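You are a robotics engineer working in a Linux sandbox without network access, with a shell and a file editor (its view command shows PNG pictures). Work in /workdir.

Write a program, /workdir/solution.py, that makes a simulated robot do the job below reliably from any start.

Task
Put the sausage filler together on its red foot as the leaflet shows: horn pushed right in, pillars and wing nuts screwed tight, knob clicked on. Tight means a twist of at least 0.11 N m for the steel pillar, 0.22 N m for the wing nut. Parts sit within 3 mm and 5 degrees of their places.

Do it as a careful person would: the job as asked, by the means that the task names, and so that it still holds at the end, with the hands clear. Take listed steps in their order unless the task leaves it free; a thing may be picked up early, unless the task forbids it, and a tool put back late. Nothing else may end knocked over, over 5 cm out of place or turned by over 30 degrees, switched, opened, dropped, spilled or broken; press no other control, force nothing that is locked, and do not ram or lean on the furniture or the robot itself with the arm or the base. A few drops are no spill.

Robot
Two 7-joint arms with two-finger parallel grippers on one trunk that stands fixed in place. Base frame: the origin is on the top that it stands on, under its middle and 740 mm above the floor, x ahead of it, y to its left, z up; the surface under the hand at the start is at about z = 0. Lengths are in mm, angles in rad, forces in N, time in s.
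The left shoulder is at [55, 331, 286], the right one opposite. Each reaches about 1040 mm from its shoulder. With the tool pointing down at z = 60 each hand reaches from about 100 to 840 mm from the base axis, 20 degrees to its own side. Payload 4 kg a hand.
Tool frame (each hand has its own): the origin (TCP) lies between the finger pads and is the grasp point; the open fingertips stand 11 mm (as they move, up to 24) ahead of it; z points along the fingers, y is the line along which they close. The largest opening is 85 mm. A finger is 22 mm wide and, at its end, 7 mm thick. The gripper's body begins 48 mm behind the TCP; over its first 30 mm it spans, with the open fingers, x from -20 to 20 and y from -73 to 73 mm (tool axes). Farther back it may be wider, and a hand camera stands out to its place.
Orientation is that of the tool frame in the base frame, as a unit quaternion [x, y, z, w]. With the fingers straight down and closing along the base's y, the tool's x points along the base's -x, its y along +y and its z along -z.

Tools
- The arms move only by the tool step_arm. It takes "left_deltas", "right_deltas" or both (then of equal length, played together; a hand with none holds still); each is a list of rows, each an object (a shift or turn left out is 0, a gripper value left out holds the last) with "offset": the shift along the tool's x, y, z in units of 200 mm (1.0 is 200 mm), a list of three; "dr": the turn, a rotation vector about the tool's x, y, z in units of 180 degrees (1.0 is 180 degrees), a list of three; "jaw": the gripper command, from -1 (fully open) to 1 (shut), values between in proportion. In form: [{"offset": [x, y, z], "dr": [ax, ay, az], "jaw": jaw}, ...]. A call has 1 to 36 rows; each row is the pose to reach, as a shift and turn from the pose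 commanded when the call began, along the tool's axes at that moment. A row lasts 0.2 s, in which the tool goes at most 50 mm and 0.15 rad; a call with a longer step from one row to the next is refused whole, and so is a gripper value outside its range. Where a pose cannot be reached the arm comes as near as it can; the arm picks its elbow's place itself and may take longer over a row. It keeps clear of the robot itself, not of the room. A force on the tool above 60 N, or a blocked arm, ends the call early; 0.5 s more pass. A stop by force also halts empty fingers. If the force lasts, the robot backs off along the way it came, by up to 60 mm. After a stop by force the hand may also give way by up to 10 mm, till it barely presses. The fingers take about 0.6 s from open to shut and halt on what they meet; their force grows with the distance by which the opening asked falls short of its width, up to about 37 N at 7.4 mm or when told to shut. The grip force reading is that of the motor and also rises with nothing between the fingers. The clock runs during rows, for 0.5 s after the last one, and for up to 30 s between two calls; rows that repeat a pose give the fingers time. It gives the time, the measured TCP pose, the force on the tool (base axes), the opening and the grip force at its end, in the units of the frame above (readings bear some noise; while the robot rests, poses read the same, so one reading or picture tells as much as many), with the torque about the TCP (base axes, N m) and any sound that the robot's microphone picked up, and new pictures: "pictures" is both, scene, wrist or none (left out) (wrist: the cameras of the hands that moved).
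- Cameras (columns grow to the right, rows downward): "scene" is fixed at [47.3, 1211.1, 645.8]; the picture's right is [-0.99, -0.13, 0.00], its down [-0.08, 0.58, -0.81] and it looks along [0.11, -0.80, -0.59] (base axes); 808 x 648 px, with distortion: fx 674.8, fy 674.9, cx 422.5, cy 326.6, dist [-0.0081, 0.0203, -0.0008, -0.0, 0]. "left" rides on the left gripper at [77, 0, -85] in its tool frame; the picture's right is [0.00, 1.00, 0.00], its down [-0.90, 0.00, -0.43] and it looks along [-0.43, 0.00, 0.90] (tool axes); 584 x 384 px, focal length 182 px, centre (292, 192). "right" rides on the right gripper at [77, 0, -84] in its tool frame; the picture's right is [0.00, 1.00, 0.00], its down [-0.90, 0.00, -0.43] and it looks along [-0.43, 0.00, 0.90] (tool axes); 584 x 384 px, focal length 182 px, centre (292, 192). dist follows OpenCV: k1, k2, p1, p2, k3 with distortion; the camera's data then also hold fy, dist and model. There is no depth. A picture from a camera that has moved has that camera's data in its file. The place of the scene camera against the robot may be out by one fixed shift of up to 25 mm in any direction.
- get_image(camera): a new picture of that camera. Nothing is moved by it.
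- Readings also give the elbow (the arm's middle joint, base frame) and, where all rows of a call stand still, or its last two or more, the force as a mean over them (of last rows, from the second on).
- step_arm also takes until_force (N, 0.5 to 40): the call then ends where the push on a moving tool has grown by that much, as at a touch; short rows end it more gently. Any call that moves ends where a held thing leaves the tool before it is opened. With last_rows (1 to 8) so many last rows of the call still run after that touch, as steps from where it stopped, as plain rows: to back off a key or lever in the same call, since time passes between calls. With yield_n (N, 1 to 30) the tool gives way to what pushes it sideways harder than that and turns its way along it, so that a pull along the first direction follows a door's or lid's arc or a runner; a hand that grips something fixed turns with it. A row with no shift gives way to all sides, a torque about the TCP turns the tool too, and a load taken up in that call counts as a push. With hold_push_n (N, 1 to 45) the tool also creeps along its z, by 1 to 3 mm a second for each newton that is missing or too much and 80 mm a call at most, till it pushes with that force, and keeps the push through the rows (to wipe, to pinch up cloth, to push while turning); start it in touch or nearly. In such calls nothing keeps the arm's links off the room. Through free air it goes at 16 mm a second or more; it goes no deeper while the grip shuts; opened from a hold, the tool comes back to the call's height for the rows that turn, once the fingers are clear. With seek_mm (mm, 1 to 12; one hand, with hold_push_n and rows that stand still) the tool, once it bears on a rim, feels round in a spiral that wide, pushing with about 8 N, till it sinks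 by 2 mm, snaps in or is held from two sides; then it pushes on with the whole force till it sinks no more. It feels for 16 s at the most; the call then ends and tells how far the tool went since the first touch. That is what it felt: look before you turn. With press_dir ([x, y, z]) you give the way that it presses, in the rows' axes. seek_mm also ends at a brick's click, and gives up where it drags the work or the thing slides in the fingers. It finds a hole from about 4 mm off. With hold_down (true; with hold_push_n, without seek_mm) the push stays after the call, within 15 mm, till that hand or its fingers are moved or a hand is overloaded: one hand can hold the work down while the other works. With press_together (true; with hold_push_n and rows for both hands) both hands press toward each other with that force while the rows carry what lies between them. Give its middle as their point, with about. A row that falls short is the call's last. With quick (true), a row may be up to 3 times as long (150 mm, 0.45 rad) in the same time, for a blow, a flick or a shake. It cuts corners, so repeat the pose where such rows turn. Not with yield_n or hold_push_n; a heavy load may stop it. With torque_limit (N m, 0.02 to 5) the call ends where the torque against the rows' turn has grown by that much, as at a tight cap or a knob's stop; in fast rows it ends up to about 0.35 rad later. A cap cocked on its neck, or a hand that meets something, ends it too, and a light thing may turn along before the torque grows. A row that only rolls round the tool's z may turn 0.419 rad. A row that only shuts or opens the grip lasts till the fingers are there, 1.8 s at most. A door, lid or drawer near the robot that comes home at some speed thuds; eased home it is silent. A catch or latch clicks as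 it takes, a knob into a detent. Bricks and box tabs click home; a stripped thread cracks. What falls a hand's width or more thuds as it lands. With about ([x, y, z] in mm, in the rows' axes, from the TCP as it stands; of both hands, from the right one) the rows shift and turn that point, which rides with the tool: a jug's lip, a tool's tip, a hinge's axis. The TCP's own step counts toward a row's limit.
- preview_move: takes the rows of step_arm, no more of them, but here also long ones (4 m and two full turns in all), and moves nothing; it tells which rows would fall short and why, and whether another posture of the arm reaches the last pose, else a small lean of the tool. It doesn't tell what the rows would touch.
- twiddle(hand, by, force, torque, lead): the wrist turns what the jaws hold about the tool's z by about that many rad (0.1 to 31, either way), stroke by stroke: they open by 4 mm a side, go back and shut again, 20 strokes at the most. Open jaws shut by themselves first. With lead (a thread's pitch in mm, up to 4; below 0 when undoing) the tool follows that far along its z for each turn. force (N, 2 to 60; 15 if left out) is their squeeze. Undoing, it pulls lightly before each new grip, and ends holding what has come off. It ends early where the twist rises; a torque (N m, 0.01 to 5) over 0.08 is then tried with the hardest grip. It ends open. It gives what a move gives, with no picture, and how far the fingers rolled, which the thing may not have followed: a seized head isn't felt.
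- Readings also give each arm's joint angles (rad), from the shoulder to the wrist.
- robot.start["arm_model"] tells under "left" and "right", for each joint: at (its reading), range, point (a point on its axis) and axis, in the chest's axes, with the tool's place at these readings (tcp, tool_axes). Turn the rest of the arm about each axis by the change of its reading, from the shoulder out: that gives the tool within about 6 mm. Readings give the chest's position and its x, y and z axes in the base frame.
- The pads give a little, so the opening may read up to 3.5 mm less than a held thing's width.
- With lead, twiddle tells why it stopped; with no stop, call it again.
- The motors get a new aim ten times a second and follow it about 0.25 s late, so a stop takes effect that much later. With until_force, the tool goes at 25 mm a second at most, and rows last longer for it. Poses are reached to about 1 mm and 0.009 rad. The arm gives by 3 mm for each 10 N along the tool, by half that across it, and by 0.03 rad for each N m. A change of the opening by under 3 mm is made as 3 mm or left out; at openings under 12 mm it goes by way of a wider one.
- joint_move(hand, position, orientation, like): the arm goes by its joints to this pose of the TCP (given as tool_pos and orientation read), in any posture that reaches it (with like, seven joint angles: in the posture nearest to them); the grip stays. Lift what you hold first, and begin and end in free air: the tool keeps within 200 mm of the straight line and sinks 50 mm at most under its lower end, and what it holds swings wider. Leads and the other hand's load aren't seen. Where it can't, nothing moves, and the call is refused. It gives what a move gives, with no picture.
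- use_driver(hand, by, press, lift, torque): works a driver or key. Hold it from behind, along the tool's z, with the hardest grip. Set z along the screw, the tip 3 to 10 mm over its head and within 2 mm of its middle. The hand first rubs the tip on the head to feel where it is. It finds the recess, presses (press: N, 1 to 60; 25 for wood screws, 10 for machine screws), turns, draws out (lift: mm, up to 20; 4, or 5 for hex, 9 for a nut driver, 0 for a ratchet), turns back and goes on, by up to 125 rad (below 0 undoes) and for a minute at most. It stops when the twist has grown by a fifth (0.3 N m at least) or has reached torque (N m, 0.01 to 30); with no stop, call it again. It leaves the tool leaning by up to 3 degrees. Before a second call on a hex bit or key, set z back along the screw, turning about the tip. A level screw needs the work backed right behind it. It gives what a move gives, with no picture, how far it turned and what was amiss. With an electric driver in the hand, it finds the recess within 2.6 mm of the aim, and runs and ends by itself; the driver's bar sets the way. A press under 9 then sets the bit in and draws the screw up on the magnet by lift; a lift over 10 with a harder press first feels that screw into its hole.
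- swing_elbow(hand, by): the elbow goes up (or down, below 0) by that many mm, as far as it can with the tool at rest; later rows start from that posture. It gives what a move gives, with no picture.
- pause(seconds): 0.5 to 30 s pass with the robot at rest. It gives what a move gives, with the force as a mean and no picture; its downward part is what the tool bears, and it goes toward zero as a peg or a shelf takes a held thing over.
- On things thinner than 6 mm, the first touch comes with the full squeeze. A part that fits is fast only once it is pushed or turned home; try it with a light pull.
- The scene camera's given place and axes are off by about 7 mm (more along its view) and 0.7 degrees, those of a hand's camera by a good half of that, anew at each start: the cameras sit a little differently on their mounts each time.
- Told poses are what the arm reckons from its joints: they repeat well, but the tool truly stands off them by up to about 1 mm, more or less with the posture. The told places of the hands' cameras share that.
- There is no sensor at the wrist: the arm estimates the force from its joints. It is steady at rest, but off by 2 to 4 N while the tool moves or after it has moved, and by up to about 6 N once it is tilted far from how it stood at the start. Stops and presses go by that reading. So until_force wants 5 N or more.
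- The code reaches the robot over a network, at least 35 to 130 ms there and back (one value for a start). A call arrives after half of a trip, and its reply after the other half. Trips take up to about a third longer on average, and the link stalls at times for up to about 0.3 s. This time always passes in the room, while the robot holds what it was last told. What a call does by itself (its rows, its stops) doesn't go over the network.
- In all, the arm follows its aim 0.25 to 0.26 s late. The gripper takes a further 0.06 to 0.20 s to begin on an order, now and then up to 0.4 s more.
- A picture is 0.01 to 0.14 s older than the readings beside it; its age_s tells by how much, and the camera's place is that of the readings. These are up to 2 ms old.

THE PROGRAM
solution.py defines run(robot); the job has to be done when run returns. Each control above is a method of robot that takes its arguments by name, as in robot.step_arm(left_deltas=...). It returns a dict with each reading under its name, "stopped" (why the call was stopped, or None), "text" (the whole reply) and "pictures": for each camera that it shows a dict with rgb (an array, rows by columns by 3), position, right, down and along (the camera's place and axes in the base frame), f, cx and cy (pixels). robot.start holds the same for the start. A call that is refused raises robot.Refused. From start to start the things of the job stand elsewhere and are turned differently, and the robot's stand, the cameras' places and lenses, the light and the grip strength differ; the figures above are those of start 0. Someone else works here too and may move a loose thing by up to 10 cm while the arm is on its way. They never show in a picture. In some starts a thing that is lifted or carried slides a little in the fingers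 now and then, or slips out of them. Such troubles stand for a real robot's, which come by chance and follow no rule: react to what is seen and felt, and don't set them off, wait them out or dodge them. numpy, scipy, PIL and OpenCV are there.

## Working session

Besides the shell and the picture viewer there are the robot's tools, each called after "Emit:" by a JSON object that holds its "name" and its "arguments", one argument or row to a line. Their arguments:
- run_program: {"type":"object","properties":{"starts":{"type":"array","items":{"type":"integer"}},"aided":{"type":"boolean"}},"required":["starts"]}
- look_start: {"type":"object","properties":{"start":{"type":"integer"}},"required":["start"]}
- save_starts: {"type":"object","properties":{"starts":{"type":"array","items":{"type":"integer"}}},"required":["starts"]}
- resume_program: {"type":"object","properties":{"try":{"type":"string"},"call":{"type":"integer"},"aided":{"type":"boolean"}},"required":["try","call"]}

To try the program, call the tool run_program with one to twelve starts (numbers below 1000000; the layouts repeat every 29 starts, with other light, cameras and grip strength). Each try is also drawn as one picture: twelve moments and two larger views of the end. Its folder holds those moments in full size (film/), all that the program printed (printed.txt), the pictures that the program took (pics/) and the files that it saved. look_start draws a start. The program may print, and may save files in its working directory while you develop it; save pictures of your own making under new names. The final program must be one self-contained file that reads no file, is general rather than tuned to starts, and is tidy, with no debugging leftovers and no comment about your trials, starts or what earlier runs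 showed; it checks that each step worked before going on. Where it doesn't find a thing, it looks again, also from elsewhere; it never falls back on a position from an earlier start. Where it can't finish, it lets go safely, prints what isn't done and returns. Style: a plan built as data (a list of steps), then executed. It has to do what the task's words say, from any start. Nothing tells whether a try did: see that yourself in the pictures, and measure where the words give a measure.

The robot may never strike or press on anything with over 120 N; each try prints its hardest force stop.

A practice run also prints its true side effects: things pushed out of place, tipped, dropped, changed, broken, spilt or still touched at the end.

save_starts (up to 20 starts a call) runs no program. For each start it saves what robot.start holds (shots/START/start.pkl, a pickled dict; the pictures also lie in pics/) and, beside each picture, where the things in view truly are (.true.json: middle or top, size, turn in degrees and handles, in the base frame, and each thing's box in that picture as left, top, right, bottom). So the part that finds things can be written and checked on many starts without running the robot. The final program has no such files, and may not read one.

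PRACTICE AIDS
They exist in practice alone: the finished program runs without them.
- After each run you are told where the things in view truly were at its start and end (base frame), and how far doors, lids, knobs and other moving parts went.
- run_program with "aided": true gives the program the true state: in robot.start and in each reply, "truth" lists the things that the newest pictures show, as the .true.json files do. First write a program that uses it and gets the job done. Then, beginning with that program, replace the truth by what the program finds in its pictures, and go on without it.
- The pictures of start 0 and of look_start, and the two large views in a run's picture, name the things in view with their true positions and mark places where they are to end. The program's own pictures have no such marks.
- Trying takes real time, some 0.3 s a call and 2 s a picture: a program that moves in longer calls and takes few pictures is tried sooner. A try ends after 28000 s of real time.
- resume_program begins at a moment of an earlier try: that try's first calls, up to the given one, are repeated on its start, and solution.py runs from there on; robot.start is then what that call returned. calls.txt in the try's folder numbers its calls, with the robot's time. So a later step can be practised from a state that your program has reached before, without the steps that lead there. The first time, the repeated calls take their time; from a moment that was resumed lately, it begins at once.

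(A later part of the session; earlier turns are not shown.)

```bash
cd /workdir && cat src/00_head.py src/10_geometry.py src/20_parts.py
```

```text
"""Put the sausage filler together on its red foot, in the order of the leaflet.

Lengths are in mm, angles in rad, forces in N; places are in the robot's base frame.
"""
from collections import Counter, namedtuple
from contextlib import suppress
from dataclasses import dataclass
from functools import cache, cached_property
from itertools import product

import cv2
import numpy as np
from scipy.spatial import ConvexHull, Delaunay, KDTree
from scipy.spatial.transform import Rotation

PI = np.pi
X, Y, Z = np.eye(3)
# ------------------------------------------------------------------ geometry

def wrap(angle, period=2 * PI):
    return (angle + period / 2) % period - period / 2


def turn(vector):
    return Rotation.from_rotvec(vector).as_matrix()


def turn_of(matrix):
    return Rotation.from_matrix(matrix).as_rotvec()


def heading(yaw):
    return np.array([np.cos(yaw), np.sin(yaw), 0.0])


def ring_of(radius, count):
    return [radius * heading(2 * PI * k / count) for k in range(count)]


def bearing(vector):
    return np.arctan2(vector[1], vector[0])


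def length(vector):
    return np.linalg.norm(vector, axis=-1)


class Pose(namedtuple("Pose", "p R")):
    """A place p and axes R (as columns)."""

    def __matmul__(self, other):
        return Pose(self.apply(other.p), self.R @ other.R)

    def apply(self, points):
        return np.asarray(points, float) @ self.R.T + self.p

    def inverse(self):
        return Pose(-self.p @ self.R, self.R.T)

    def moved(self, shift):
        return Pose(self.p + shift, self.R)

    def at_height(self, z):
        return self.moved((z - self.p[2]) * Z)

    def nudged(self, change, about=(0, 0, 0)):
        """Shifted by change[:3], and turned by change[3:] about a point of its own."""
        R = turn(change[3:]) @ self.R
        return Pose(self.apply(about) + change[:3] - R @ about, R)

    @property
    def yaw(self):
        return np.arctan2(-self.R[0, 1], self.R[1, 1])


def spun(pose, count):
    """The pose in so many positions round its own z."""
    return [pose @ upright(0, 0, 0, 2 * PI * k / count) for k in range(count)]


def upright(x, y, z=0.0, yaw=0.0):
    return Pose(np.array([x, y, z], float), turn(yaw * Z))


def pointing_down(yaw, tilt=0.0):
    """Tool axes whose camera faces along yaw; a tilt swings the fingers to the camera's side."""
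    return turn(yaw * Z) @ np.diag([-1.0, 1.0, -1.0]) @ turn(tilt * Y)


class Solid:
    """A convex piece between two polygons, with sample points along its edges."""

    def __init__(self, lower, upper, outlined=True, opaque=True):
        self.corners = np.vstack([lower, upper])
        self.planes = np.unique(ConvexHull(self.corners).equations.round(5), axis=0)
        self.outlined, self.opaque = outlined, opaque

    def edges(self, spacing):
        """Rows of point, direction and the normals of the two faces that meet there."""
        lower, upper = np.split(self.corners, 2)
        pairs = [(lower, np.roll(lower, 1, 0)), (upper, np.roll(upper, 1, 0)), (lower, upper)]
        for starts, ends in pairs if self.opaque else pairs[1:2]:
            for a, b in zip(starts, ends):
                touching = np.abs(self.planes @ np.append((a + b) / 2, 1)) < 0.01
                faces = self.planes[touching, :3]
                other = faces[np.argmin(faces @ faces[0])]
                normals = (faces[0], other) if self.opaque else (self.top, self.top)
                count = max(1, round(length(b - a) / spacing))
                for t in (np.arange(count) + 0.5) / count:
                    yield np.r_[a + t * (b - a), (b - a) / length(b - a), *normals]

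    @property
    def top(self):
        lower, upper = np.split(self.corners, 2)
        axis = upper.mean(0) - lower.mean(0)
        return axis / length(axis)

    def hides(self, points, eye):
        """Which of the points lie behind or inside this piece, as seen from the eye."""
        depth = points @ self.planes[:, :3].T + self.planes[:, 3] + 0.4
        slope = (eye - points) @ self.planes[:, :3].T
        share = -depth / np.where(np.abs(slope) < 1e-9, 1e-9, slope)
        enters = np.where(slope < 0, share, 0).max(1)
        leaves = np.where(slope >= 0, share, 1).min(1)
        return enters < leaves


def rod(radius, start, end, end_radius=None, sides=32, at=(0, 0), along=Z, **options):
    """A cylinder, cone or prism; along=X lays it down, and at is then (y, z)."""
    angles = 2 * PI * np.arange(sides) / sides
    ring = np.c_[np.cos(angles), np.sin(angles)]
    order = [0, 1, 2] if along is Z else [2, 0, 1]
    ends = [(radius, start), (end_radius or radius, end)]
    return Solid(*[np.c_[r * ring + at, np.full(sides, h)][:, order] for r, h in ends], **options)


def hole(radius, height, **options):
    return rod(radius, height - 1, height, opaque=False, **options)


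def box(xs, ys, zs, **options):
    outline = [(xs[0], ys[0]), (xs[1], ys[0]), (xs[1], ys[1]), (xs[0], ys[1])]
    return Solid(*[np.array([(x, y, z) for x, y in outline], float) for z in zs], **options)


class Shape:
    """A thing made of convex pieces; of a smooth one only the contour shows."""

    def __init__(self, *solids, spacing=2.5, smooth=False):
        self.solids, self.spacing, self.smooth = solids, spacing, smooth

    @cached_property
    def edges(self):
        return np.array([row for solid in self.solids if solid.outlined
                         for row in solid.edges(self.spacing)])

    @cached_property
    def corners(self):
        return np.vstack([solid.corners for solid in self.solids])

    @cached_property
    def middle(self):
        return (self.corners.min(0) + self.corners.max(0)) / 2

    def holds(self, point, margin):
        return any((solid.planes @ np.append(point, 1)).max() < margin for solid in self.solids)

    def hides(self, points, eye):
        return np.any([solid.hides(points, eye) for solid in self.solids if solid.opaque], axis=0)

    def outline(self, eye):
        """Points and directions of the edges that show from the eye, in the shape's own axes."""
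        points, directions, first, second = np.split(self.edges, 4, axis=1)
        facing = [((eye - points) * normal).sum(1) > 0 for normal in (first, second)]
        cosine = (first * second).sum(1)
        sharp = (cosine < 0.8) | (cosine > 0.9999)
        shows = (facing[0] ^ facing[1]) | (sharp & facing[0])
        beyond = self.smooth * (points[shows] - eye)
        shows[shows] = ~self.hides(points[shows] + beyond, eye)
        return points[shows], directions[shows]


def paint(image, pixels, value):
    """Fill the convex hull of the pixels."""
    cv2.fillConvexPoly(image, cv2.convexHull(pixels.round().astype(np.int32)), np.atleast_1d(value).astype(float).tolist())


def grow(image, radius):
    size = 2 * round(radius) + 1
    return cv2.dilate(image, cv2.getStructuringElement(cv2.MORPH_ELLIPSE, (size, size)))
# ------------------------------------------------------------------ the kit

STUD_SPAN = 62.0
SOCKET_FACE, SOCKET_HEIGHT = -62.0, 34.0
BOSS_TOP, STUD_TOP, SHOULDER, SPIGOT_TOP = 30.0, 37.5, 55.0, 75.0
BLOCK_TOP, PIN_SPAN = 16.0, 30.0


def wing(side):
    outline = [(7.3, 1.8), (18.8, 8.4), (18.8, 20.5), (12.5, 20.5), (7.3, 10)]
    return Solid(*[np.array([(side * x, y, z) for x, z in outline]) for y in (-1.8, 1.8)])


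FOOT = Shape(
    box((-46, 46), (-87.7, 87.7), (0, 9.5)),
    rod(34, 9.5, SHOULDER, outlined=False),
    rod(25.9, SHOULDER, SPIGOT_TOP - 2),
    hole(9, SPIGOT_TOP),
    rod(15, SOCKET_FACE, -30, at=(0, SOCKET_HEIGHT), along=X),
    *[rod(12, 9.5, BOSS_TOP, at=(0, y), outlined=False) for y in (-STUD_SPAN, STUD_SPAN)],
    *[rod(3.8, BOSS_TOP, STUD_TOP, at=(0, y), sides=16) for y in (-STUD_SPAN, STUD_SPAN)],
    *[rod(6, 9.5, 14, at=(x, y), sides=6) for x in (-33, 33) for y in (-75, 75)])
HORN = Shape(rod(5.7, -51, 1.5, 8.2, at=(0, 12.5), along=X),
             rod(14.6, 1.5, 27, sides=6, at=(0, 12.5), along=X),
             rod(9.1, 27, 51, at=(0, 12.5), along=X))
PILLAR = Shape(rod(9.7, 0, 10), rod(7.6, 10, 93), rod(9.9, 93, 123.3, sides=6),
               rod(3.8, 123.3, 144.4, sides=16))
BLOCK = Shape(box((-60, 60), (-30, 30), (0, BLOCK_TOP)))
RING = Shape(rod(30, 0, 8), hole(26.3, 8))
BARREL = Shape(rod(29, 0, 90), hole(26, 90))
PISTON = Shape(rod(25.6, 0, 14), rod(6, 14, 132, sides=16))
CROSSBAR = Shape(box((-78, 78), (-14, 14), (0, 14)), hole(6.6, 14),
                 *[hole(4.5, 14, at=(x, 0), sides=16) for x in (-STUD_SPAN, STUD_SPAN)])
NUT = Shape(rod(9.1, 0, 10), hole(4.2, 10, sides=16), wing(1), wing(-1), spacing=1.5)
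BUFFER = Shape(rod(13, 0, 14), hole(7.4, 14))
KNOB = Shape(rod(13.8, 0, 20.5), rod(21, 20.5, 30), rod(21, 30, 33, 16), smooth=True)

ROUND = 24

# A way to lie: the turn from upright, the height at which the outline shows best, what it stands on.
Rest = namedtuple("Rest", "tilt level floor", defaults=[0.0])


class Pinch(namedtuple("Pinch", "point bite width squeeze yaw fits", defaults=[0.0, 0.0, True])):
    """A way to grip: the point between the pads, how far the fingertips pass it, the width there, the opening
    asked for, the turn from closing along y, and whether it is for fitting the part or only for righting it."""

    @property
    def opening(self):
        return round(self.width + 12)


@dataclass(frozen=True, eq=False)
class Kind:
    """A kind of thing. Its tint is how it stands out from the table: lighter, redder, yellower."""

    name: str
    shape: Shape
    tint: tuple
    symmetry: int
    rests: tuple
    pinches: tuple = ()

    def resting(self, rest):
        """Its pose when it lies that way with its middle over the origin."""
        R = turn(rest.tilt)
        lowest = (self.shape.corners @ R[2]).min()
        return Pose(np.r_[-(R @ self.shape.middle)[:2], rest.floor - lowest], R)

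    def is_round(self, pose):
        return self.symmetry == ROUND and abs(pose.R[2, 2]) > 0.99

    def alike(self, pose):
        """The poses that cannot be told from this one and leave the same side down."""
        return spun(pose, self.symmetry if abs(pose.R[2, 2]) > 0.99 else 1)


RED, ORANGE, BRASS, WOOD = (0, 0.94, -0.29), (0.2, 0.3, 0.35), (0.1, -0.12, 0.48), (0.3, -0.14, 0)
WHITE, STEEL, DARK = (0.65, -0.5, -0.6), (0.3, -0.4, -0.5), (-0.6, -0.15, -0.3)
UP, OVER = 0 * Y, PI / 2 * Y

KINDS = {kind.name: kind for kind in [
    Kind("foot", FOOT, RED, 1, (Rest(UP, 16),)),
    Kind("block", BLOCK, WOOD, 2, (Rest(UP, 16),)),
    Kind("horn", HORN, WHITE, 1, (Rest(UP, 12),), (Pinch((13, 0, 12.5), 10, 28.9),)),
    Kind("pillar", PILLAR, STEEL, 6, (Rest(UP, 120), Rest(UP, 136, BLOCK_TOP), Rest(OVER, 10)),
         (Pinch((0, 0, 108), 24, 17.5), Pinch((0, 0, 76), 10, 15.2, fits=False))),
    Kind("ring", RING, ORANGE, ROUND, (Rest(UP, 6),), (Pinch((0, 28.2, 4), 0.5, 5.3),)),
    Kind("barrel", BARREL, STEEL, ROUND, (Rest(UP, 88), Rest(OVER, 30)),
         (Pinch((0, 0, 72), 8, 57.3),)),
    Kind("piston", PISTON, WHITE, ROUND, (Rest(UP, 12), Rest(1.735 * Y, 20)),
         (Pinch((0, 0, 116), 20, 12), Pinch((0, 0, 50), 10, 12, fits=False))),
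    Kind("crossbar", CROSSBAR, RED, 2, (Rest(UP, 12),), (Pinch((0, 0, 7), 5, 28.1),)),
    Kind("nut", NUT, BRASS, 2, (Rest(UP, 12), Rest(PI / 2 * X, 10), Rest(PI * X, 16)),
         (Pinch((0, 0, 15), 4, 3.9), Pinch((0, 0, 6), 4, 18.2, fits=False),
          Pinch((0, 0, 14), 6, 37.6, yaw=PI / 2, fits=False))),
    Kind("buffer", BUFFER, DARK, ROUND, (Rest(UP, 12), Rest(OVER, 13)),
         (Pinch((0, 0, 7), 5, 23.5, squeeze=21),)),
    Kind("knob", KNOB, WOOD, ROUND, (Rest(UP, 28), Rest(PI * Y, 14), Rest(1.17 * Y, 20)),
         (Pinch((0, 0, 24.5), 7.5, 42.1),))]}


@dataclass(eq=False)
class Part:
    """A thing on the table, where it was last seen."""

    kind: Kind
    pose: Pose = None
    lost: bool = True
    fitted: bool = False

    @property
    def middle(self):
        return self.pose.apply(self.kind.shape.middle)

    @property
    def thing(self):
        return self.kind.shape, self.pose

    def holds(self, point):
        return self.kind.shape.holds(self.pose.inverse().apply(point), 6)

    def distance(self, point):
        return length((self.middle - point)[:2])
```

```bash
cd /workdir && cat src/25_hand.py src/30_vision.py src/35_search.py
```

```text
# ------------------------------------------------------------------ the hand

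def fingertip(opening):
    """How far the fingertips stand ahead of the TCP."""
    return np.sqrt(57 ** 2 - (opening / 2 - 6.3) ** 2) - 33


def hand_boxes(opening):
    """The hand as boxes (x range, y range, z range) in the tool's axes."""
    half, tip = opening / 2, fingertip(opening)
    finger = [((-11, 11), (half, half + 11), (tip - 38, tip)),
              ((-15, 15), (half - 2, half + 26), (tip - 60, tip - 40)),
              ((-19, 19), (0, 62 + half / 4), (-104, -62)),
              ((-19, 19), (half / 2, half + 31), (-62, tip - 58))]
    mirrored = [(xs, (-ys[1], -ys[0]), zs) for xs, ys, zs in finger]
    return finger + mirrored + [((-20, 20), (-30, 30), (-62, -48)),
                                ((-53, -30), (-15, 15), (-121, -85)),
                                ((-40, 40), (-40, 40), (-260, -100)),
                                ((60, 100), (-15, 15), (-125, -83)),
                                ((30, 82), (-47, 47), (-172, -143)),
                                ((-60, 60), (-60, 60), (-360, -260))]


@cache
def hand_points(opening):
    """Points all over those faces of the hand that can come to lie underneath."""
    points = []
    for ranges in hand_boxes(opening):
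        xs, ys, zs = [np.linspace(low, high, int((high - low) / 8) + 2) for low, high in ranges]
        points += [*product(xs, ys, zs[-1:]), *product(xs[[0, -1]], ys, zs)]
    return np.array(points)


def touches_hand(points, opening):
    """Whether any of these points, in the tool's axes, comes within 3 mm of the hand behind its pads."""
    return any(np.all((points > low - 3) & (points < high + 3), axis=1).any()
               for low, high in np.transpose(hand_boxes(opening), (0, 2, 1)) if high[2] < 0)
# ------------------------------------------------------------------ pictures

LENS_SPREAD = np.array([3, 3, 3, 0.006, 0.006, 0.006])
ON_TABLE = np.array([20, 20, 0, 0, 0, 0.5])

Fit = namedtuple("Fit", "pose support")


class Lens:
    """Where a hand's camera sits: its told mount, and the error of that mount."""

    def __init__(self):
        self.error = np.zeros(6)
        self.sightings = []
        self.mount = self.offset = None

    def note(self, tool, camera):
        """Learn the mount, and the steady offset between told camera places and told tool places."""
        self.sightings.append((tool, camera))
        terms = np.vstack([np.c_[tool.R, np.eye(3)] for tool, _ in self.sightings] + [0.2 * np.eye(6)[3:]])
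        gaps = np.concatenate([camera.p - tool.p for tool, camera in self.sightings] + [np.zeros(3)])
        place, self.offset = np.split(np.linalg.lstsq(terms, gaps, rcond=None)[0], 2)
        axes = Rotation.from_matrix([tool.R.T @ camera.R for tool, camera in self.sightings])
        self.mount = Pose(place, axes.mean().as_matrix())


class View:
    """One picture of a hand's camera."""

    def __init__(self, picture, lens, tool, opening):
        axes = np.c_[picture["right"], picture["down"], picture["along"]]
        self.told = Pose(np.array(picture["position"], float), Rotation.from_matrix(axes).as_matrix())
        self.focal = picture["f"]
        self.centre = np.array([picture["cx"], picture["cy"]]) - 0.5
        self.image = cv2.GaussianBlur(picture["rgb"].astype(np.float32), (0, 0), 0.6)
        self.lens, self.opening = lens, opening
        lens.note(tool, self.told)

    @property
    def tool(self):
        return self.told.moved(-self.lens.offset) @ self.lens.mount.inverse()

    def camera(self, change=0):
        error = self.lens.error + change
        return self.told.moved(-self.lens.offset) @ Pose(error[:3], turn(error[3:]))

    def project(self, points, change=0):
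        local = self.camera(change).inverse().apply(points)
        return self.centre + self.focal * local[..., :2] / np.maximum(local[..., 2:], 1)

    def sample(self, image, pixels, how=cv2.INTER_LINEAR):
        """The image's values at rows or grids of pixels; 0 outside it."""
        grid = np.atleast_3d(pixels.T).T.astype(np.float32)
        values = cv2.remap(image, grid, None, how)
        return values if pixels.ndim == 3 else values[0]

    @cached_property
    def fingers(self):
        return Shape(*[box(*np.add(ranges, (-1.2, 1.2))) for ranges in hand_boxes(self.opening)[:9]])

    @cached_property
    def clear(self):
        """1 where the picture shows the room, 0 on the hand and along the border."""
        mask = np.pad(np.ones(np.subtract(self.image.shape[:2], 2), np.float32), 1)
        for solid in self.fingers.solids:
            paint(mask, self.project(self.tool.apply(np.maximum(solid.corners, (-99, -99, -92)))), 0)
        return mask

    @cached_property
    def tints(self):
        """Lightness, redness and yellowness as logarithms, so that the light only adds to them."""
        return np.log(self.image + 8) @ np.float32([[1 / 6, 1 / 6, 1 / 6], [1, -1, 0], [0, 1, -1]]).T

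    def from_level(self, z):
        """The homography from the level plane at this height into the picture."""
        camera = self.camera()
        return np.c_[self.focal * X, self.focal * Y, [*self.centre, 1]] @ camera.R.T @ np.c_[X, Y, z * Z - camera.p]

    def shows(self, points):
        """Which points lie in the picture, and not behind the fingers."""
        pixels = self.project(points)
        inside = np.all((pixels > 3) & (pixels < np.array(self.image.shape[1::-1]) - 4), axis=1)
        to_tool = self.tool.inverse()
        return inside & ~self.fingers.hides(to_tool.apply(points), to_tool.apply(self.camera().p))

    def outline(self, shape, pose, screens=()):
        """The shape's edge points that show here, with their pixels and normals in the picture."""
        eye = self.camera().p
        points, directions = shape.outline(pose.inverse().apply(eye))
        shown = self.shows(pose.apply(points))
        for screen, where in screens:
            shown &= ~screen.hides((where.inverse() @ pose).apply(points), where.inverse().apply(eye))
        points, directions = points[shown], directions[shown]
        pixels = self.project(pose.apply(points))
        along = self.project(pose.apply(points + 0.1 * directions)) - pixels
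        return points, pixels, along[:, ::-1] * (1, -1) / (length(along)[:, None] + 1e-9)

    def edges_near(self, pixels, normals, reach):
        """For each pixel, how far along its normal the best edge lies, and how clear it is (0 to 1)."""
        if not len(pixels):
            return np.zeros(0), np.zeros(0)
        steps = np.arange(-reach - 1, reach + 1.01, 0.5)
        profile = self.sample(self.image, pixels[:, None] + steps[:, None] * normals[:, None], cv2.INTER_CUBIC)
        slope = length(profile[:, 2:] - profile[:, :-2])
        before, here, after, steps = slope[:, :-2], slope[:, 1:-1], slope[:, 2:], steps[2:-2]
        merit = here * (here >= before) * (here >= after) * np.exp(-0.5 * (steps / reach) ** 2)
        best = np.arange(len(pixels)), merit.argmax(1)
        bend = np.minimum(before[best] - 2 * here[best] + after[best], -1e-6)
        offsets = steps[best[1]] + np.clip(0.25 * (before[best] - after[best]) / bend, -0.5, 0.5)
        contrast = (merit[best] > 0) * here[best] / (profile.mean((1, 2)) + 20)
        return offsets, contrast ** 2 / (contrast ** 2 + 0.15 ** 2)


def support(shape, pose, views, screens=()):
    """The share of the shape's outline that lies on edges in the pictures."""
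    found = [view.edges_near(*view.outline(shape, pose, screens)[1:], 2) for view in views]
    offsets, clearness = np.hstack(found)
    return (clearness * np.exp(-0.5 * (offsets / 0.7) ** 2)).sum() / (len(offsets) + 10)


def fit(shape, pose, views, spread, reaches=(6, 4, 2.5, 1.5, 1.5), axes=np.eye(3), about=(0, 0, 0),
        screens=(), lens=None):
    """Lay the shape's outline on the edges in the pictures.

    spread tells how far the pose may be off, along and about the given axes. With a lens, that
    camera's place on the hand is corrected too. Screens are (shape, pose) of things in the way.
    """
    spread = np.r_[spread, LENS_SPREAD * (lens is not None)]
    free = np.flatnonzero(spread)
    drift = np.r_[np.zeros(6), lens.error if lens else np.zeros(6)]

    def changed(change):
        return pose.nudged(np.r_[axes @ change[:3], axes @ change[3:6]], np.asarray(about, float))

    def misses(change):
        where = changed(change)
        return np.concatenate([((view.project(where.apply(points), change[6:]) - aims) * normals).sum(1)
                               for view, points, aims, normals, _ in matches])

    for reach in reaches:
        matches = []
        for view in views:
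            points, pixels, normals = view.outline(shape, pose, screens)
            offsets, clearness = view.edges_near(pixels, normals, reach)
            matches.append((view, points, pixels + offsets[:, None] * normals, normals, clearness))
        clearness = np.concatenate([match[-1] for match in matches])
        miss = misses(np.zeros(12))
        slopes = np.array([(misses(1e-3 * spread * unit) - miss) / 1e-3 for unit in np.eye(12)[free]]).T
        step = np.zeros(len(free))
        for scale in reach * np.array([1, 0.5, 0.3, 0.3]):
            weighted = slopes.T * clearness / (1 + ((miss + slopes @ step) / scale) ** 2)
            step = -np.linalg.solve(weighted @ slopes + np.eye(len(free)),
                                    weighted @ miss + drift[free] / spread[free])
        change = np.zeros(12)
        change[free] = step * spread[free]
        pose, drift = changed(change), drift + change
        if lens:
            lens.error = drift[6:]
    return Fit(pose, support(shape, pose, views, screens))
# ------------------------------------------------------------------ finding things

PIXEL, RIM = 2.0, 80.0
TALLEST = 290.0
SHADE = np.array([-0.75, 0.3, 0.1])

Sighting = namedtuple("Sighting", "rating kind pose")


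def lay_on_table(kind, pose, views, reaches, screens=()):
    """Fit a thing that lies on the table, in the pictures that were taken nearest to it."""
    nearest = sorted(views, key=lambda view: length(view.camera().apply(100 * Z) - pose.p))[:5]
    spread = ON_TABLE * (1, 1, 1, 1, 1, not kind.is_round(pose))
    return fit(kind.shape, pose, nearest, spread, reaches, about=kind.shape.middle, screens=screens)


def sketch(kind, pose):
    """The thing's tints as seen from straight above, with shade round it and in its deep holes."""
    half = int(length(pose.apply(kind.shape.corners)[:, :2]).max() / PIXEL) + 11
    image = np.zeros((4 * (2 * half + 1), 4 * (2 * half + 1), 3), np.float32)
    pieces = [(solid, 4 * (pose.apply(solid.corners)[:, :2] / PIXEL + half) + 1.5) for solid in kind.shape.solids]
    for _, pixels in pieces:
        paint(image, pixels, 0.7 * SHADE)
    image = cv2.GaussianBlur(image, (0, 0), 12)
    for solid, pixels in pieces:
        deep = np.ptp(solid.corners[:, 0]) < 3 * solid.corners[:, 2].max()
        paint(image, pixels, kind.tint if solid.opaque else deep * np.maximum(kind.tint + SHADE, -0.6))
    image = cv2.resize(image, None, fx=0.25, fy=0.25, interpolation=cv2.INTER_AREA)
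    return np.dstack([cv2.GaussianBlur(image[..., 0], (0, 0), 0.7), cv2.GaussianBlur(image[..., 1:], (0, 0), 1.5)])


class Overview:
    """The table within a reach (along x and y) of a point as seen from above, merged from several pictures."""

    def __init__(self, views, centre, reach):
        self.views = views
        self.xs, self.ys = np.meshgrid(*[c + np.arange(-r - RIM, r + RIM, PIXEL) for c, r in zip(centre, reach)])
        self.picture = cache(self.picture)

    def picture(self, level):
        """The tints, sharp at this height."""
        xs, ys = self.xs, self.ys
        to_table = np.c_[PIXEL * X, PIXEL * Y, [xs[0, 0], ys[0, 0], 1]]
        total, weights = 0, 1e-6
        for view in self.views:
            x, y, z = view.camera().p
            tints, clear = [cv2.warpPerspective(image, view.from_level(level) @ to_table, xs.shape[::-1],
                                                flags=cv2.INTER_LINEAR | cv2.WARP_INVERSE_MAP)
                            for image in (view.tints, view.clear)]
            steepness = 1 / (1 + np.float32(((xs - x) ** 2 + (ys - y) ** 2) / (z - level) ** 2))
            weight = (clear * steepness ** 6)[..., None]
            total, weights = total + weight * tints, weights + weight
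        return total / weights

    def likeness(self, stencil, level):
        """For each pixel, how well the tints round it agree with the stencil."""
        picture = self.picture(level)
        window = grow(np.float32(length(stencil) > 0.3 * length(stencil).max()), 7)
        window /= window.sum()
        stencil = stencil - np.tensordot(window, stencil)
        strength = np.sqrt((window * length(stencil) ** 2).sum())
        variance = cv2.filter2D((picture ** 2).sum(2), -1, window) - (cv2.filter2D(picture, -1, window) ** 2).sum(2)
        agreement = sum(cv2.filter2D(picture[..., k], -1, window * stencil[..., k] / strength) for k in range(3))
        return agreement / np.sqrt(np.maximum(variance, 0) + (0.4 * strength) ** 2)

    def sightings(self, kind, rests, count=10):
        """The likeliest places of such a thing, rated by its colours and its edges."""
        rim = round(RIM / PIXEL)
        within = np.pad(np.ones(np.subtract(self.xs.shape, 2 * rim), bool), rim)
        for rest in rests:
            lying = kind.resting(rest)
            period = 2 * PI / (kind.symmetry if abs(lying.R[2, 2]) > 0.99 else 1)
            step = period if kind.is_round(lying) else min(0.3, 9 / length(lying.apply(kind.shape.corners)[:, :2]).max())
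            poses = [upright(0, 0, 0, yaw) @ lying for yaw in np.arange(0, period, step)]
            scores = np.array([self.likeness(sketch(kind, pose), rest.level) for pose in poses])
            best = scores.max(0)
            peaks = zip(*np.nonzero((best == grow(best, 3)) & (best > 0.1) & within))
            for peak in sorted(peaks, key=lambda peak: -best[peak])[:count]:
                pose = poses[scores[:, *peak].argmax()].moved([self.xs[peak], self.ys[peak], 0])
                laid = lay_on_table(kind, pose, self.views, (3, 2, 1.5))
                yield Sighting(best[peak] * laid.support, kind, laid.pose)


def relief(view, neighbours):
    """Points of the room that this picture and its neighbours agree on."""
    def detail(of):
        fine = (of.tints - cv2.GaussianBlur(of.tints, (0, 0), 2.5)) * np.float32([2, 0.7, 0.7])
        return fine * (1 - grow(1 - of.clear, 4))[..., None]

    def mean(image):
        return cv2.blur(cv2.transform(image, np.ones((1, 3), np.float32)), (7, 7))[::2, ::2]

    left, width, height = 60, 464, 288
    from_crop = np.c_[X, Y, [left, 0, 1]]
    own, others = detail(view)[:height, left:left + width], [detail(other) for other in neighbours]
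    eye, energy = view.camera().p, mean(own ** 2) + 0.002
    parallax = view.focal * max(length(other.camera().p - eye) for other in neighbours)
    levels = eye[2] - parallax / np.arange(parallax / (eye[2] + 25), parallax / max(eye[2] - TALLEST, 110))
    scores = []
    for z in levels:
        to_level = np.linalg.inv(view.from_level(z)) @ from_crop
        warped = [cv2.warpPerspective(image, other.from_level(z) @ to_level, (width, height),
                                      flags=cv2.INTER_LINEAR | cv2.WARP_INVERSE_MAP)
                  for image, other in zip(others, neighbours)]
        scores.append(np.min([2 * mean(own * image) / (energy + mean(image ** 2)) for image in warped], axis=0))
    scores, numbers = np.array(scores), np.arange(len(levels))
    best, level = scores.max(0), scores.argmax(0)
    rival = np.where(np.abs(numbers[:, None, None] - level) > 3, scores, 0).max(0)
    rows, columns = np.nonzero((best > 0.7) & (rival < best - 0.2) & (level > 0) & (level < numbers[-1]))
    below, at, above = [scores[level[rows, columns] + k, rows, columns] for k in (-1, 0, 1)]
    z = np.interp(level[rows, columns] + 0.5 * (below - above) / (below - 2 * at + above - 1e-9), numbers, levels)
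    rays = np.c_[(2 * np.c_[columns + left / 2, rows] - view.centre) / view.focal, np.ones(len(z))] @ view.camera().R.T
    return eye + rays * ((z - eye[2]) / rays[:, 2])[:, None]
```

```bash
cd /workdir && cat src/40_arm.py src/50_room.py src/55_bench.py src/60_moves.py
```

```text
# ------------------------------------------------------------------ the arms

ROW_SHIFT, ROW_TURN, ROWS_PER_CALL = 45.0, 0.135, 36
WIDEST = 85.0
UPPER_ARM, FOREARM, WRIST_BEHIND = 421.0, 314.5, 310.0
JOINTS_LOW = np.array([-2.2, -2.0, -1, 0.3, -2.5, 0.2, -2.9])
JOINTS_HIGH = np.array([1.55, 2.0, 1, 2.46, 2.5, 1.97, 2.9])
HALF_TURN = np.array([-0.55, 0, 0, 0, 0, 0, 2.8])  # how the left arm's joints share a clockwise half turn of the tool
HIGH, OPEN_TABLE = 320.0, 230.0


class Trouble(Exception):
    """A move or a check that did not work out."""


def line(start, end, shift=ROW_SHIFT, angle=ROW_TURN, about=(0, 0, 0)):
    """Poses along the straight way from start to end."""
    change = np.r_[end.apply(about) - start.apply(about), turn_of(end.R @ start.R.T)]
    count = int(1 + max(length(change[:3]) / shift, length(change[3:]) / angle))
    return [start.nudged(change * (k + 1) / count, np.asarray(about, float)) for k in range(count)]


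class Rig:
    """The robot with its newest readings."""

    def __init__(self, robot):
        self.robot, self.readings, self.snaps = robot, robot.start, 0
        self.arms = [Arm(self, side) for side in ("left", "right")]

    def call(self, control, **arguments):
        try:
            reply = getattr(self.robot, control)(**arguments)
        except self.robot.Refused as refusal:
            raise Trouble(f"{control} was refused: {refusal}") from refusal
        if "left_tool_pos" in reply:
            self.readings = reply
        self.snaps += "snap" in reply["text"].partition("heard:")[2]
        if "left the tool" in reply["text"]:
            raise Trouble("the part slipped out of the fingers")
        return reply


class Arm:
    def __init__(self, rig, side):
        self.rig, self.side, self.lens = rig, side, Lens()
        self.shoulder = np.r_[rig.readings["arm_model"][side]["point"][0][:2], 0] + rig.readings["chest position"]
        self.outward = np.sign(self.shoulder[1])

    def reading(self, name):
        return np.array(self.rig.readings[f"{self.side}_{name}"], float)

    @property
    def pose(self):
        return Pose(self.reading("tool_pos"), Rotation.from_quat(self.reading("orientation")).as_matrix())

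    @property
    def opening(self):
        return float(self.reading("width"))

    def joints(self, pose):
        """The joint angles at this pose with the elbow on top; the right arm's mirror the left arm's."""
        wrist = pose.p - WRIST_BEHIND * pose.R[:, 2] - self.shoulder
        elbow = np.arccos(np.clip((wrist @ wrist - UPPER_ARM ** 2 - FOREARM ** 2) / (2 * UPPER_ARM * FOREARM), -1, 1))
        lean = np.arctan2(length(wrist[:2]), wrist[2]) - bearing(UPPER_ARM * X + FOREARM * heading(elbow))
        rest = (turn(bearing(wrist) * Z) @ turn((lean + elbow) * Y)).T @ pose.R
        left = [-bearing(wrist), lean, 0, elbow, bearing(rest[:, 2]), np.arccos(min(rest[2, 2], 1)), -bearing(rest[2])]
        return left * self.outward ** np.arange(1, 8)

    def pose_at(self, joints):
        """The tool's pose at these joint angles, with the elbow on top."""
        swing, lean, _, elbow, twist, bend, roll = joints * self.outward ** np.arange(1, 8)
        upper, lower = [turn(-swing * Z) @ turn(angle * Y) for angle in (lean, lean + elbow)]
        R = lower @ turn(twist * Z) @ turn(bend * Y) @ turn((roll + PI) * Z)
        return Pose(self.shoulder + (UPPER_ARM * upper + FOREARM * lower + WRIST_BEHIND * R)[:, 2], R)

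    def way(self, start, end):
        """The poses through which the tool passes when the joints go evenly from start to end."""
        first, last = self.joints(start), self.joints(end)
        first[6] = self.reading("joint angles")[6]
        return [self.pose_at(joints) for joints in np.linspace(first, last, 30)]

    def slack(self, pose, screwing=False):
        """How far the joints stay from their limits between this pose and high above it."""
        joints = [self.joints(pose), self.joints(pose.at_height(HIGH))]
        joints.append(joints[0] + screwing * self.outward * HALF_TURN)
        return min((joints - JOINTS_LOW).min(), (JOINTS_HIGH - joints).min())

    def perch(self, point, roll=0.0):
        """A high and easy pose from which the hand looks down on the point."""
        way = np.maximum(point, (OPEN_TABLE, -np.inf, 0)) - self.shoulder
        azimuth = self.outward * np.clip(self.outward * bearing(way), -1.1, 1.4)
        place = self.shoulder + np.clip(length(way[:2]), 270, 570) * heading(azimuth)
        return Pose(place, pointing_down(azimuth + PI + roll)).at_height(HIGH)

    def rows(self, poses, opening=None):
        jaw = {} if opening is None else {"jaw": float(np.clip(1 - 2 * opening / WIDEST, -1, 1))}
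        steps = [self.pose.inverse() @ pose for pose in poses]
        return {f"{self.side}_deltas": [
            {"offset": (step.p / 200).tolist(), "dr": (turn_of(step.R) / PI).tolist(), **jaw} for step in steps]}

    def play(self, poses, opening=None, **options):
        """Follow the poses; tells whether something ended the move early."""
        for first in range(0, len(poses), ROWS_PER_CALL):
            if self.rig.call("step_arm", **self.rows(poses[first:first + ROWS_PER_CALL], opening), **options)["stopped"]:
                return True
        return False

    def move(self, goal, opening=None):
        """Go straight to the goal; a hand that starts under load needs a second go."""
        for _ in range(2):
            if self.play(line(self.pose, goal), opening):
                break
            if length(self.pose.p - goal.p) < 6:
                return
        raise Trouble(f"the {self.side} hand was held up at {self.pose.p.round()}")

    def feel(self, goal, force, pace=2.0):
        """Go slowly towards the goal, and tell whether a touch came first."""
        return self.play(line(self.pose, goal, pace), until_force=force)

    def swing(self, goal):
        """Go by the joints, which also brings the elbow back on top."""
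        reply = self.rig.call("joint_move", hand=self.side, position=goal.p.tolist(), like=self.joints(goal).tolist(),
                              orientation=Rotation.from_matrix(goal.R).as_quat().tolist())
        if reply["stopped"]:
            raise Trouble(f"the {self.side} arm was held up: {reply['stopped']}")

    def spin(self, angle, **options):
        """Roll the tool, anticlockwise from above."""
        count = int(1 + abs(angle) / ROW_TURN)
        return self.play([self.pose @ upright(0, 0, 0, -angle * (k + 1) / count) for k in range(count)], **options)

    def grip(self, opening):
        self.play([self.pose], opening)

    def look(self):
        picture = self.rig.call("get_image", camera=self.side)["pictures"][self.side]
        return View(picture, self.lens, self.pose, self.opening)
# ------------------------------------------------------------------ the room

CELL = 2.0
MAP_CORNER, MAP_SIZE = np.array([-300.0, -1300.0]), (650, 1300)
BARE = -100.0


class Room:
    """How high things stand over the table, cell by cell."""

    def __init__(self, heights=None):
        self.heights = np.full(MAP_SIZE, BARE, np.float32) if heights is None else heights
        self.grown = cache(lambda margin: grow(self.heights, margin / CELL))

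    @staticmethod
    def cells(points):
        return tuple(np.clip(((points[..., :2] - MAP_CORNER) / CELL + 0.5).astype(int), 0, np.subtract(MAP_SIZE, 1)).T)

    def with_points(self, clouds):
        """With those points that stand clearly above the table and that another cloud bears out."""
        clouds, heights = [cloud[cloud[:, 2] > 14] for cloud in clouds], self.heights.copy()
        everything = KDTree(np.vstack(clouds))
        for cloud in clouds:
            near_all, near_own = [tree.query_ball_point(cloud, 8, return_length=True) for tree in (everything, KDTree(cloud))]
            sure = cloud[(near_all >= 8) & (near_all - near_own >= 3)]
            np.maximum.at(heights, self.cells(sure), sure[:, 2])
        return Room(grow(heights, 1))

    def with_things(self, things):
        pieces = [pose.apply(solid.corners) for shape, pose in things for solid in shape.solids]
        layer = Room().heights
        for corners in sorted(pieces, key=lambda corners: corners[:, 2].max()):
            paint(layer, (corners[:, 1::-1] - MAP_CORNER[::-1]) / CELL, corners[:, 2].max())
        return Room(np.maximum(self.heights, layer))

    def without(self, things, margin):
        """Without what was seen of these things."""
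        theirs = Room().with_things(things).grown(margin)
        return Room(np.where(self.heights < theirs + 40, np.float32(BARE), self.heights))

    def overlap(self, points, margin):
        """How far the points would have to rise to pass over all that stands within the margin."""
        return (self.grown(margin)[self.cells(points)] - points[:, 2]).max()
SEEN, CLEARLY_SEEN = 0.22, 0.55
LIKELY_FROM_AFAR, LIKELY_CLOSE_UP = 0.1, 0.18
MAST = Shape(rod(50, 0, 110), box((-120, 74), (-30, 30), (0, 110)), rod(24, 110, 400))
ARM_BASE = Shape(rod(50, 0, 400))


class Bench:
    """What is known of the table: the kit's things, and the room that everything else takes up."""

    def __init__(self, names, chest, shoulders):
        self.parts = [Part(KINDS[name]) for name in ("foot", "block", *names)]
        self.foot, self.block = self.parts[:2]
        self.posts = [(MAST, upright(*chest[:2]))] + [(ARM_BASE, upright(*place[:2])) for place in shoulders]
        self.others = Room()
        self.kit_area = None

    def known(self, *but):
        return [part for part in self.parts if not part.lost and part not in but]

    def loose(self, *but):
        return [part for part in self.known(*but) if part.kind.pinches and not part.fitted]

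    def screens(self, part):
        """The things that may hide some of this part."""
        return [other.thing for other in self.known(part) if other.distance(part.middle) < 160]

    def room(self, *but, extra=()):
        return self.others.with_things([part.thing for part in self.known(*but)] + list(extra))

    def chart(self, sweeps):
        """Take note of all that is no part of the kit, and of the area over which the kit is spread."""
        clouds = [relief(view, (before, after)) for sweep in sweeps
                  for before, view, after in zip(sweep, sweep[1:], sweep[2:])]
        self.others = Room().with_points(clouds).without([part.thing for part in self.known()], 20).without(self.posts, 45)
        self.kit_area = Delaunay(np.vstack([part.pose.apply(part.kind.shape.corners)[:, :2] for part in self.known()]))

    def confirm(self, part, views):
        """Bring the part's place up to date; it counts as lost if the pictures do not show it there."""
        def from_guess(shift):
            return lay_on_table(part.kind, part.pose.moved(shift), views, (2.5, 2, 1.5, 1.5), self.screens(part))

        seen = from_guess(0)
        if seen.support < CLEARLY_SEEN:
            seen = max([seen, *map(from_guess, ring_of(3.5, 6) + ring_of(7, 10))], key=lambda found: found.support)
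        part.lost = seen.support < SEEN
        part.pose = part.pose if part.lost else seen.pose

    def search(self, overview, parts, fallen=False, likely=LIKELY_FROM_AFAR):
        """Give each lost part the best sighting of its kind that no other thing accounts for."""
        kinds = {part.kind: None for part in parts if part.lost}
        sightings = [sighting for kind in kinds for sighting in
                     overview.sightings(kind, [rest for rest in kind.rests if fallen or not rest.tilt.any()])]
        for rating, kind, pose in sorted(sightings, key=lambda sighting: -sighting.rating):
            found = Part(kind, pose)
            seeker = next((part for part in parts if part.lost and part.kind is kind), None)
            if seeker and rating > likely and not any(
                    other.holds(found.middle) or found.holds(other.middle) for other in self.known()):
                seeker.pose, seeker.lost = pose, False

    def free_spots(self, room, count=6):
        """Roomy places amid the kit, well apart from each other."""
        space = CELL * cv2.distanceTransform(np.uint8(room.heights == BARE), cv2.DIST_L2, 5)
        places = np.array([*product(np.arange(OPEN_TABLE - 30, 500, 10), self.foot.pose.p[1] + np.arange(-400, 400, 10))])
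        places = places[self.kit_area.find_simplex(places) >= 0]
        spots = []
        for place in places[np.argsort(-space[Room.cells(places)])]:
            if len(spots) < count and all(length(place - spot[:2]) > 90 for spot in spots):
                spots.append(np.r_[place, 0])
        return spots
# ------------------------------------------------------------------ choosing moves

STEEPEST = 1.06
CROWDING = {20: 0.0, 12: 0.3, 6: 1.0, 2: 3.0}
EXTRA_MOVE = 4.0

Grip = namedtuple("Grip", "pinch tilt tool")
Move = namedtuple("Move", "part arm grip start end fits")


def is_feasible(tool):
    return -tool.R[2, 2] > np.cos(STEEPEST) and abs(tool.R[2, 1]) < 0.1


@cache
def grips(kind):
    """The tool's poses on such a part, in the part's axes, shifted where the fingers would meet the table."""
    found, shifts = [], sorted(product(np.arange(-8, 9.0), [0], np.arange(0, -20, -0.25)), key=lambda s: abs(s[0]) / 5 - s[2])
    for pinch, flip, tilt in product(kind.pinches, (0, PI), np.radians([*range(-180, 180, 15), -22.5, -7.5, 7.5, 22.5])):
        axes = pointing_down(pinch.yaw + flip, tilt)
        tool = Pose(pinch.point + (pinch.bite - fingertip(pinch.width)) * axes[:, 2], axes)
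        tips = np.outer((-11, 11), X) + fingertip(pinch.width) * Z
        lying = [pose for pose in (kind.resting(rest) @ tool for rest in kind.rests) if is_feasible(pose)]
        if lying:
            lowest = np.min([pose.apply(tips)[:, 2].min() + shifts @ pose.R[2] for pose in lying], axis=0)
            tool = tool @ upright(*shifts[np.argmax(lowest > 1.99)])
            if not touches_hand(tool.inverse().apply(kind.shape.edges[:, :3]), pinch.opening):
                found.append(Grip(pinch, abs(tilt), tool))
    return found


def reach_points(pinch):
    """The hand on its way to a grip: still open, and as far down as the closing fingers will come."""
    return hand_points(pinch.opening) + (fingertip(pinch.width) - fingertip(pinch.opening)) * Z


class Planner:
    """Weighs arms and grips for taking a part to its seat, if need be by way of a free spot."""

    def __init__(self, bench, arms, assembly):
        self.bench, self.arms, self.assembly = bench, arms, assembly
        self.setbacks = Counter()

    def effort(self, arm, grip, pose, room, step=None):
        """What it costs to have the hand on the part at this pose, which is on the table or at a step's seat."""
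        tool, threaded = pose @ grip.tool, step and step.threaded
        if not is_feasible(tool) or step and not grip.pinch.fits or threaded and grip.tilt:
            return np.inf
        slack = arm.slack(tool, bool(threaded))
        if slack < 0:
            return np.inf
        points = tool.apply(reach_points(grip.pinch))
        if step:
            out = self.bench.foot.pose.R @ step.out
            slack = min(slack, arm.slack(tool.moved(step.entry * out)))
            points = np.vstack([points + step.drop * out, points + step.entry * out])
        if slack < 0 or points[:, 2].min() < 1:
            return np.inf
        crowding = next((cost for margin, cost in CROWDING.items() if room.overlap(points, margin) < 0), np.inf)
        unbalanced = grip.pinch.fits and pose.R[2, 2] < 0.99
        return crowding + unbalanced + (12 if step else 4) * np.arccos(min(-tool.R[2, 2], 1)) ** 2 + 6 * max(0, 0.25 - slack)

    def options(self, kind, poses, room, step=None):
        """For each arm and grip, the least effort over the poses, and which pose has it."""
        efforts = np.array([[self.effort(arm, grip, pose, room, step) for pose in poses]
                            for arm, grip in product(self.arms, grips(kind))])
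        return efforts.min(1), [poses[k] for k in efforts.argmin(1)]

    def set_downs(self, part, rests):
        """Poses on free spots, out of the way of the filler to come."""
        room = self.bench.room(extra=self.assembly + self.bench.posts)
        for spot, rest in product(self.bench.free_spots(room), [rest for rest in rests if not rest.floor]):
            lying = part.kind.resting(rest)
            for yaw in np.arange(0, 2 * PI - 0.01, 2 * PI / 12)[:12 // min(len(part.kind.alike(lying)), 12)]:
                pose = upright(*spot, yaw) @ lying
                if room.overlap(pose.apply(part.kind.shape.edges[:, :3]) * (1, 1, 0), 12) < 0:
                    yield pose

    def spot_for(self, arm, cargo):
        """Where to put down a part that is in the fingers."""
        room = self.bench.room(cargo.part, extra=self.bench.posts)
        grip = cargo.grip._replace(tool=cargo.held.inverse())
        poses = [pose for spot in self.set_downs(cargo.part, cargo.part.kind.rests) for pose in cargo.part.kind.alike(spot)]
        poses += cargo.part.kind.alike(cargo.part.pose)
        efforts = [self.effort(arm, grip, pose, room) + length(pose.p - arm.pose.p) / 200 - 3 * pose.R[2, 2] for pose in poses]
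        if min(efforts, default=np.inf) == np.inf:
            raise Trouble(f"there is no room to put the {cargo.part.kind.name} down")
        return poses[np.argmin(efforts)]

    def first_move(self, part, step, ignored=()):
        """The effort and the first move of the best way to the step's seat, or without a step to a free spot."""
        kind, room = part.kind, self.bench.room(part, *ignored, extra=self.bench.posts)
        choices = list(product(self.arms, grips(kind)))
        taking, starts = self.options(kind, kind.alike(part.pose), room)
        taking = taking + [self.setbacks[part, arm, id(grip)] for arm, grip in choices]
        if step:
            seats = spun(self.bench.foot.pose @ step.seat, ROUND if step.threaded else kind.symmetry)
            last, ends = self.options(kind, seats, room, step)
            entering = self.bench.foot.pose @ step.seat.moved(step.entry * step.out)
            if room.overlap(entering.apply(kind.shape.edges[:, :3]), 4) > -2:
                last = last + np.inf
        else:
            last, ends = np.array([0 if grip.pinch.fits and not grip.tilt else np.inf for _, grip in choices]), None
        stops = [(last, ends, 0.0)] if step else []
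        if not step or (taking + last).min() > EXTRA_MOVE:
            rests = kind.rests if part.pose.R[2, 2] < -0.3 else kind.rests[:1]
            spots = [self.options(kind, kind.alike(pose), room) for pose in self.set_downs(part, rests)]
            onward = [EXTRA_MOVE + (efforts + last).min() for efforts, _ in spots]
            stops += [(efforts, poses, min(direct, *[EXTRA_MOVE + (efforts + other).min() + rest
                                                     for (other, _), rest in zip(spots, onward)]))
                      for (efforts, poses), direct in zip(spots, onward)]
        ways = [((taking + efforts).min() + rest, (taking + efforts).argmin(), poses) for efforts, poses, rest in stops]
        effort, k, poses = min(ways, key=lambda way: way[0], default=(np.inf, 0, starts))
        return effort, Move(part, *choices[k], starts[k], poses[k], poses is ends)

    def unblocked_move(self, parts, step):
        """The best first move of one of these parts, or else a move of a loose part that is in its way."""
        effort, move = min((self.first_move(part, step) for part in parts), key=lambda way: way[0])
        if effort < np.inf:
            return move
        part = move.part
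        ends = [part.middle] + ([self.bench.foot.pose.apply(step.seat.p + step.entry * step.out)] if step else [])
        near = sorted(self.bench.loose(part), key=lambda other: min(map(other.distance, ends)))[:6]
        blocker = next((other for count, other in enumerate(near, 1)
                        if self.first_move(part, step, near[:count])[0] < np.inf), None)
        effort, move = self.first_move(blocker, None) if blocker else (np.inf, None)
        if effort == np.inf:
            raise Trouble(f"there is no room to move the {part.kind.name}")
        return move

    def next_move(self, step):
        """What to move next for this step; parts that it would shut in are shifted first."""
        candidates = [part for part in self.bench.loose() if part.kind.name == step.kind]
        seated = (candidates[0].kind.shape, self.bench.foot.pose @ step.seat)
        before = self.bench.room(*self.bench.loose(), extra=self.bench.posts)
        after = before.with_things([seated])
        for part in self.bench.loose(*candidates[:len(candidates) == 1]):
            if part.distance(seated[1].p) < 200:
                now, later = [self.options(part.kind, part.kind.alike(part.pose), room)[0].min() for room in (before, after)]
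                covered = Room().with_things([seated]).overlap(part.pose.apply(part.kind.shape.edges[:, :3]), 6) > 0
                if covered or later > now + 2:
                    return self.unblocked_move([part], None)
        return self.unblocked_move(candidates, step)
```

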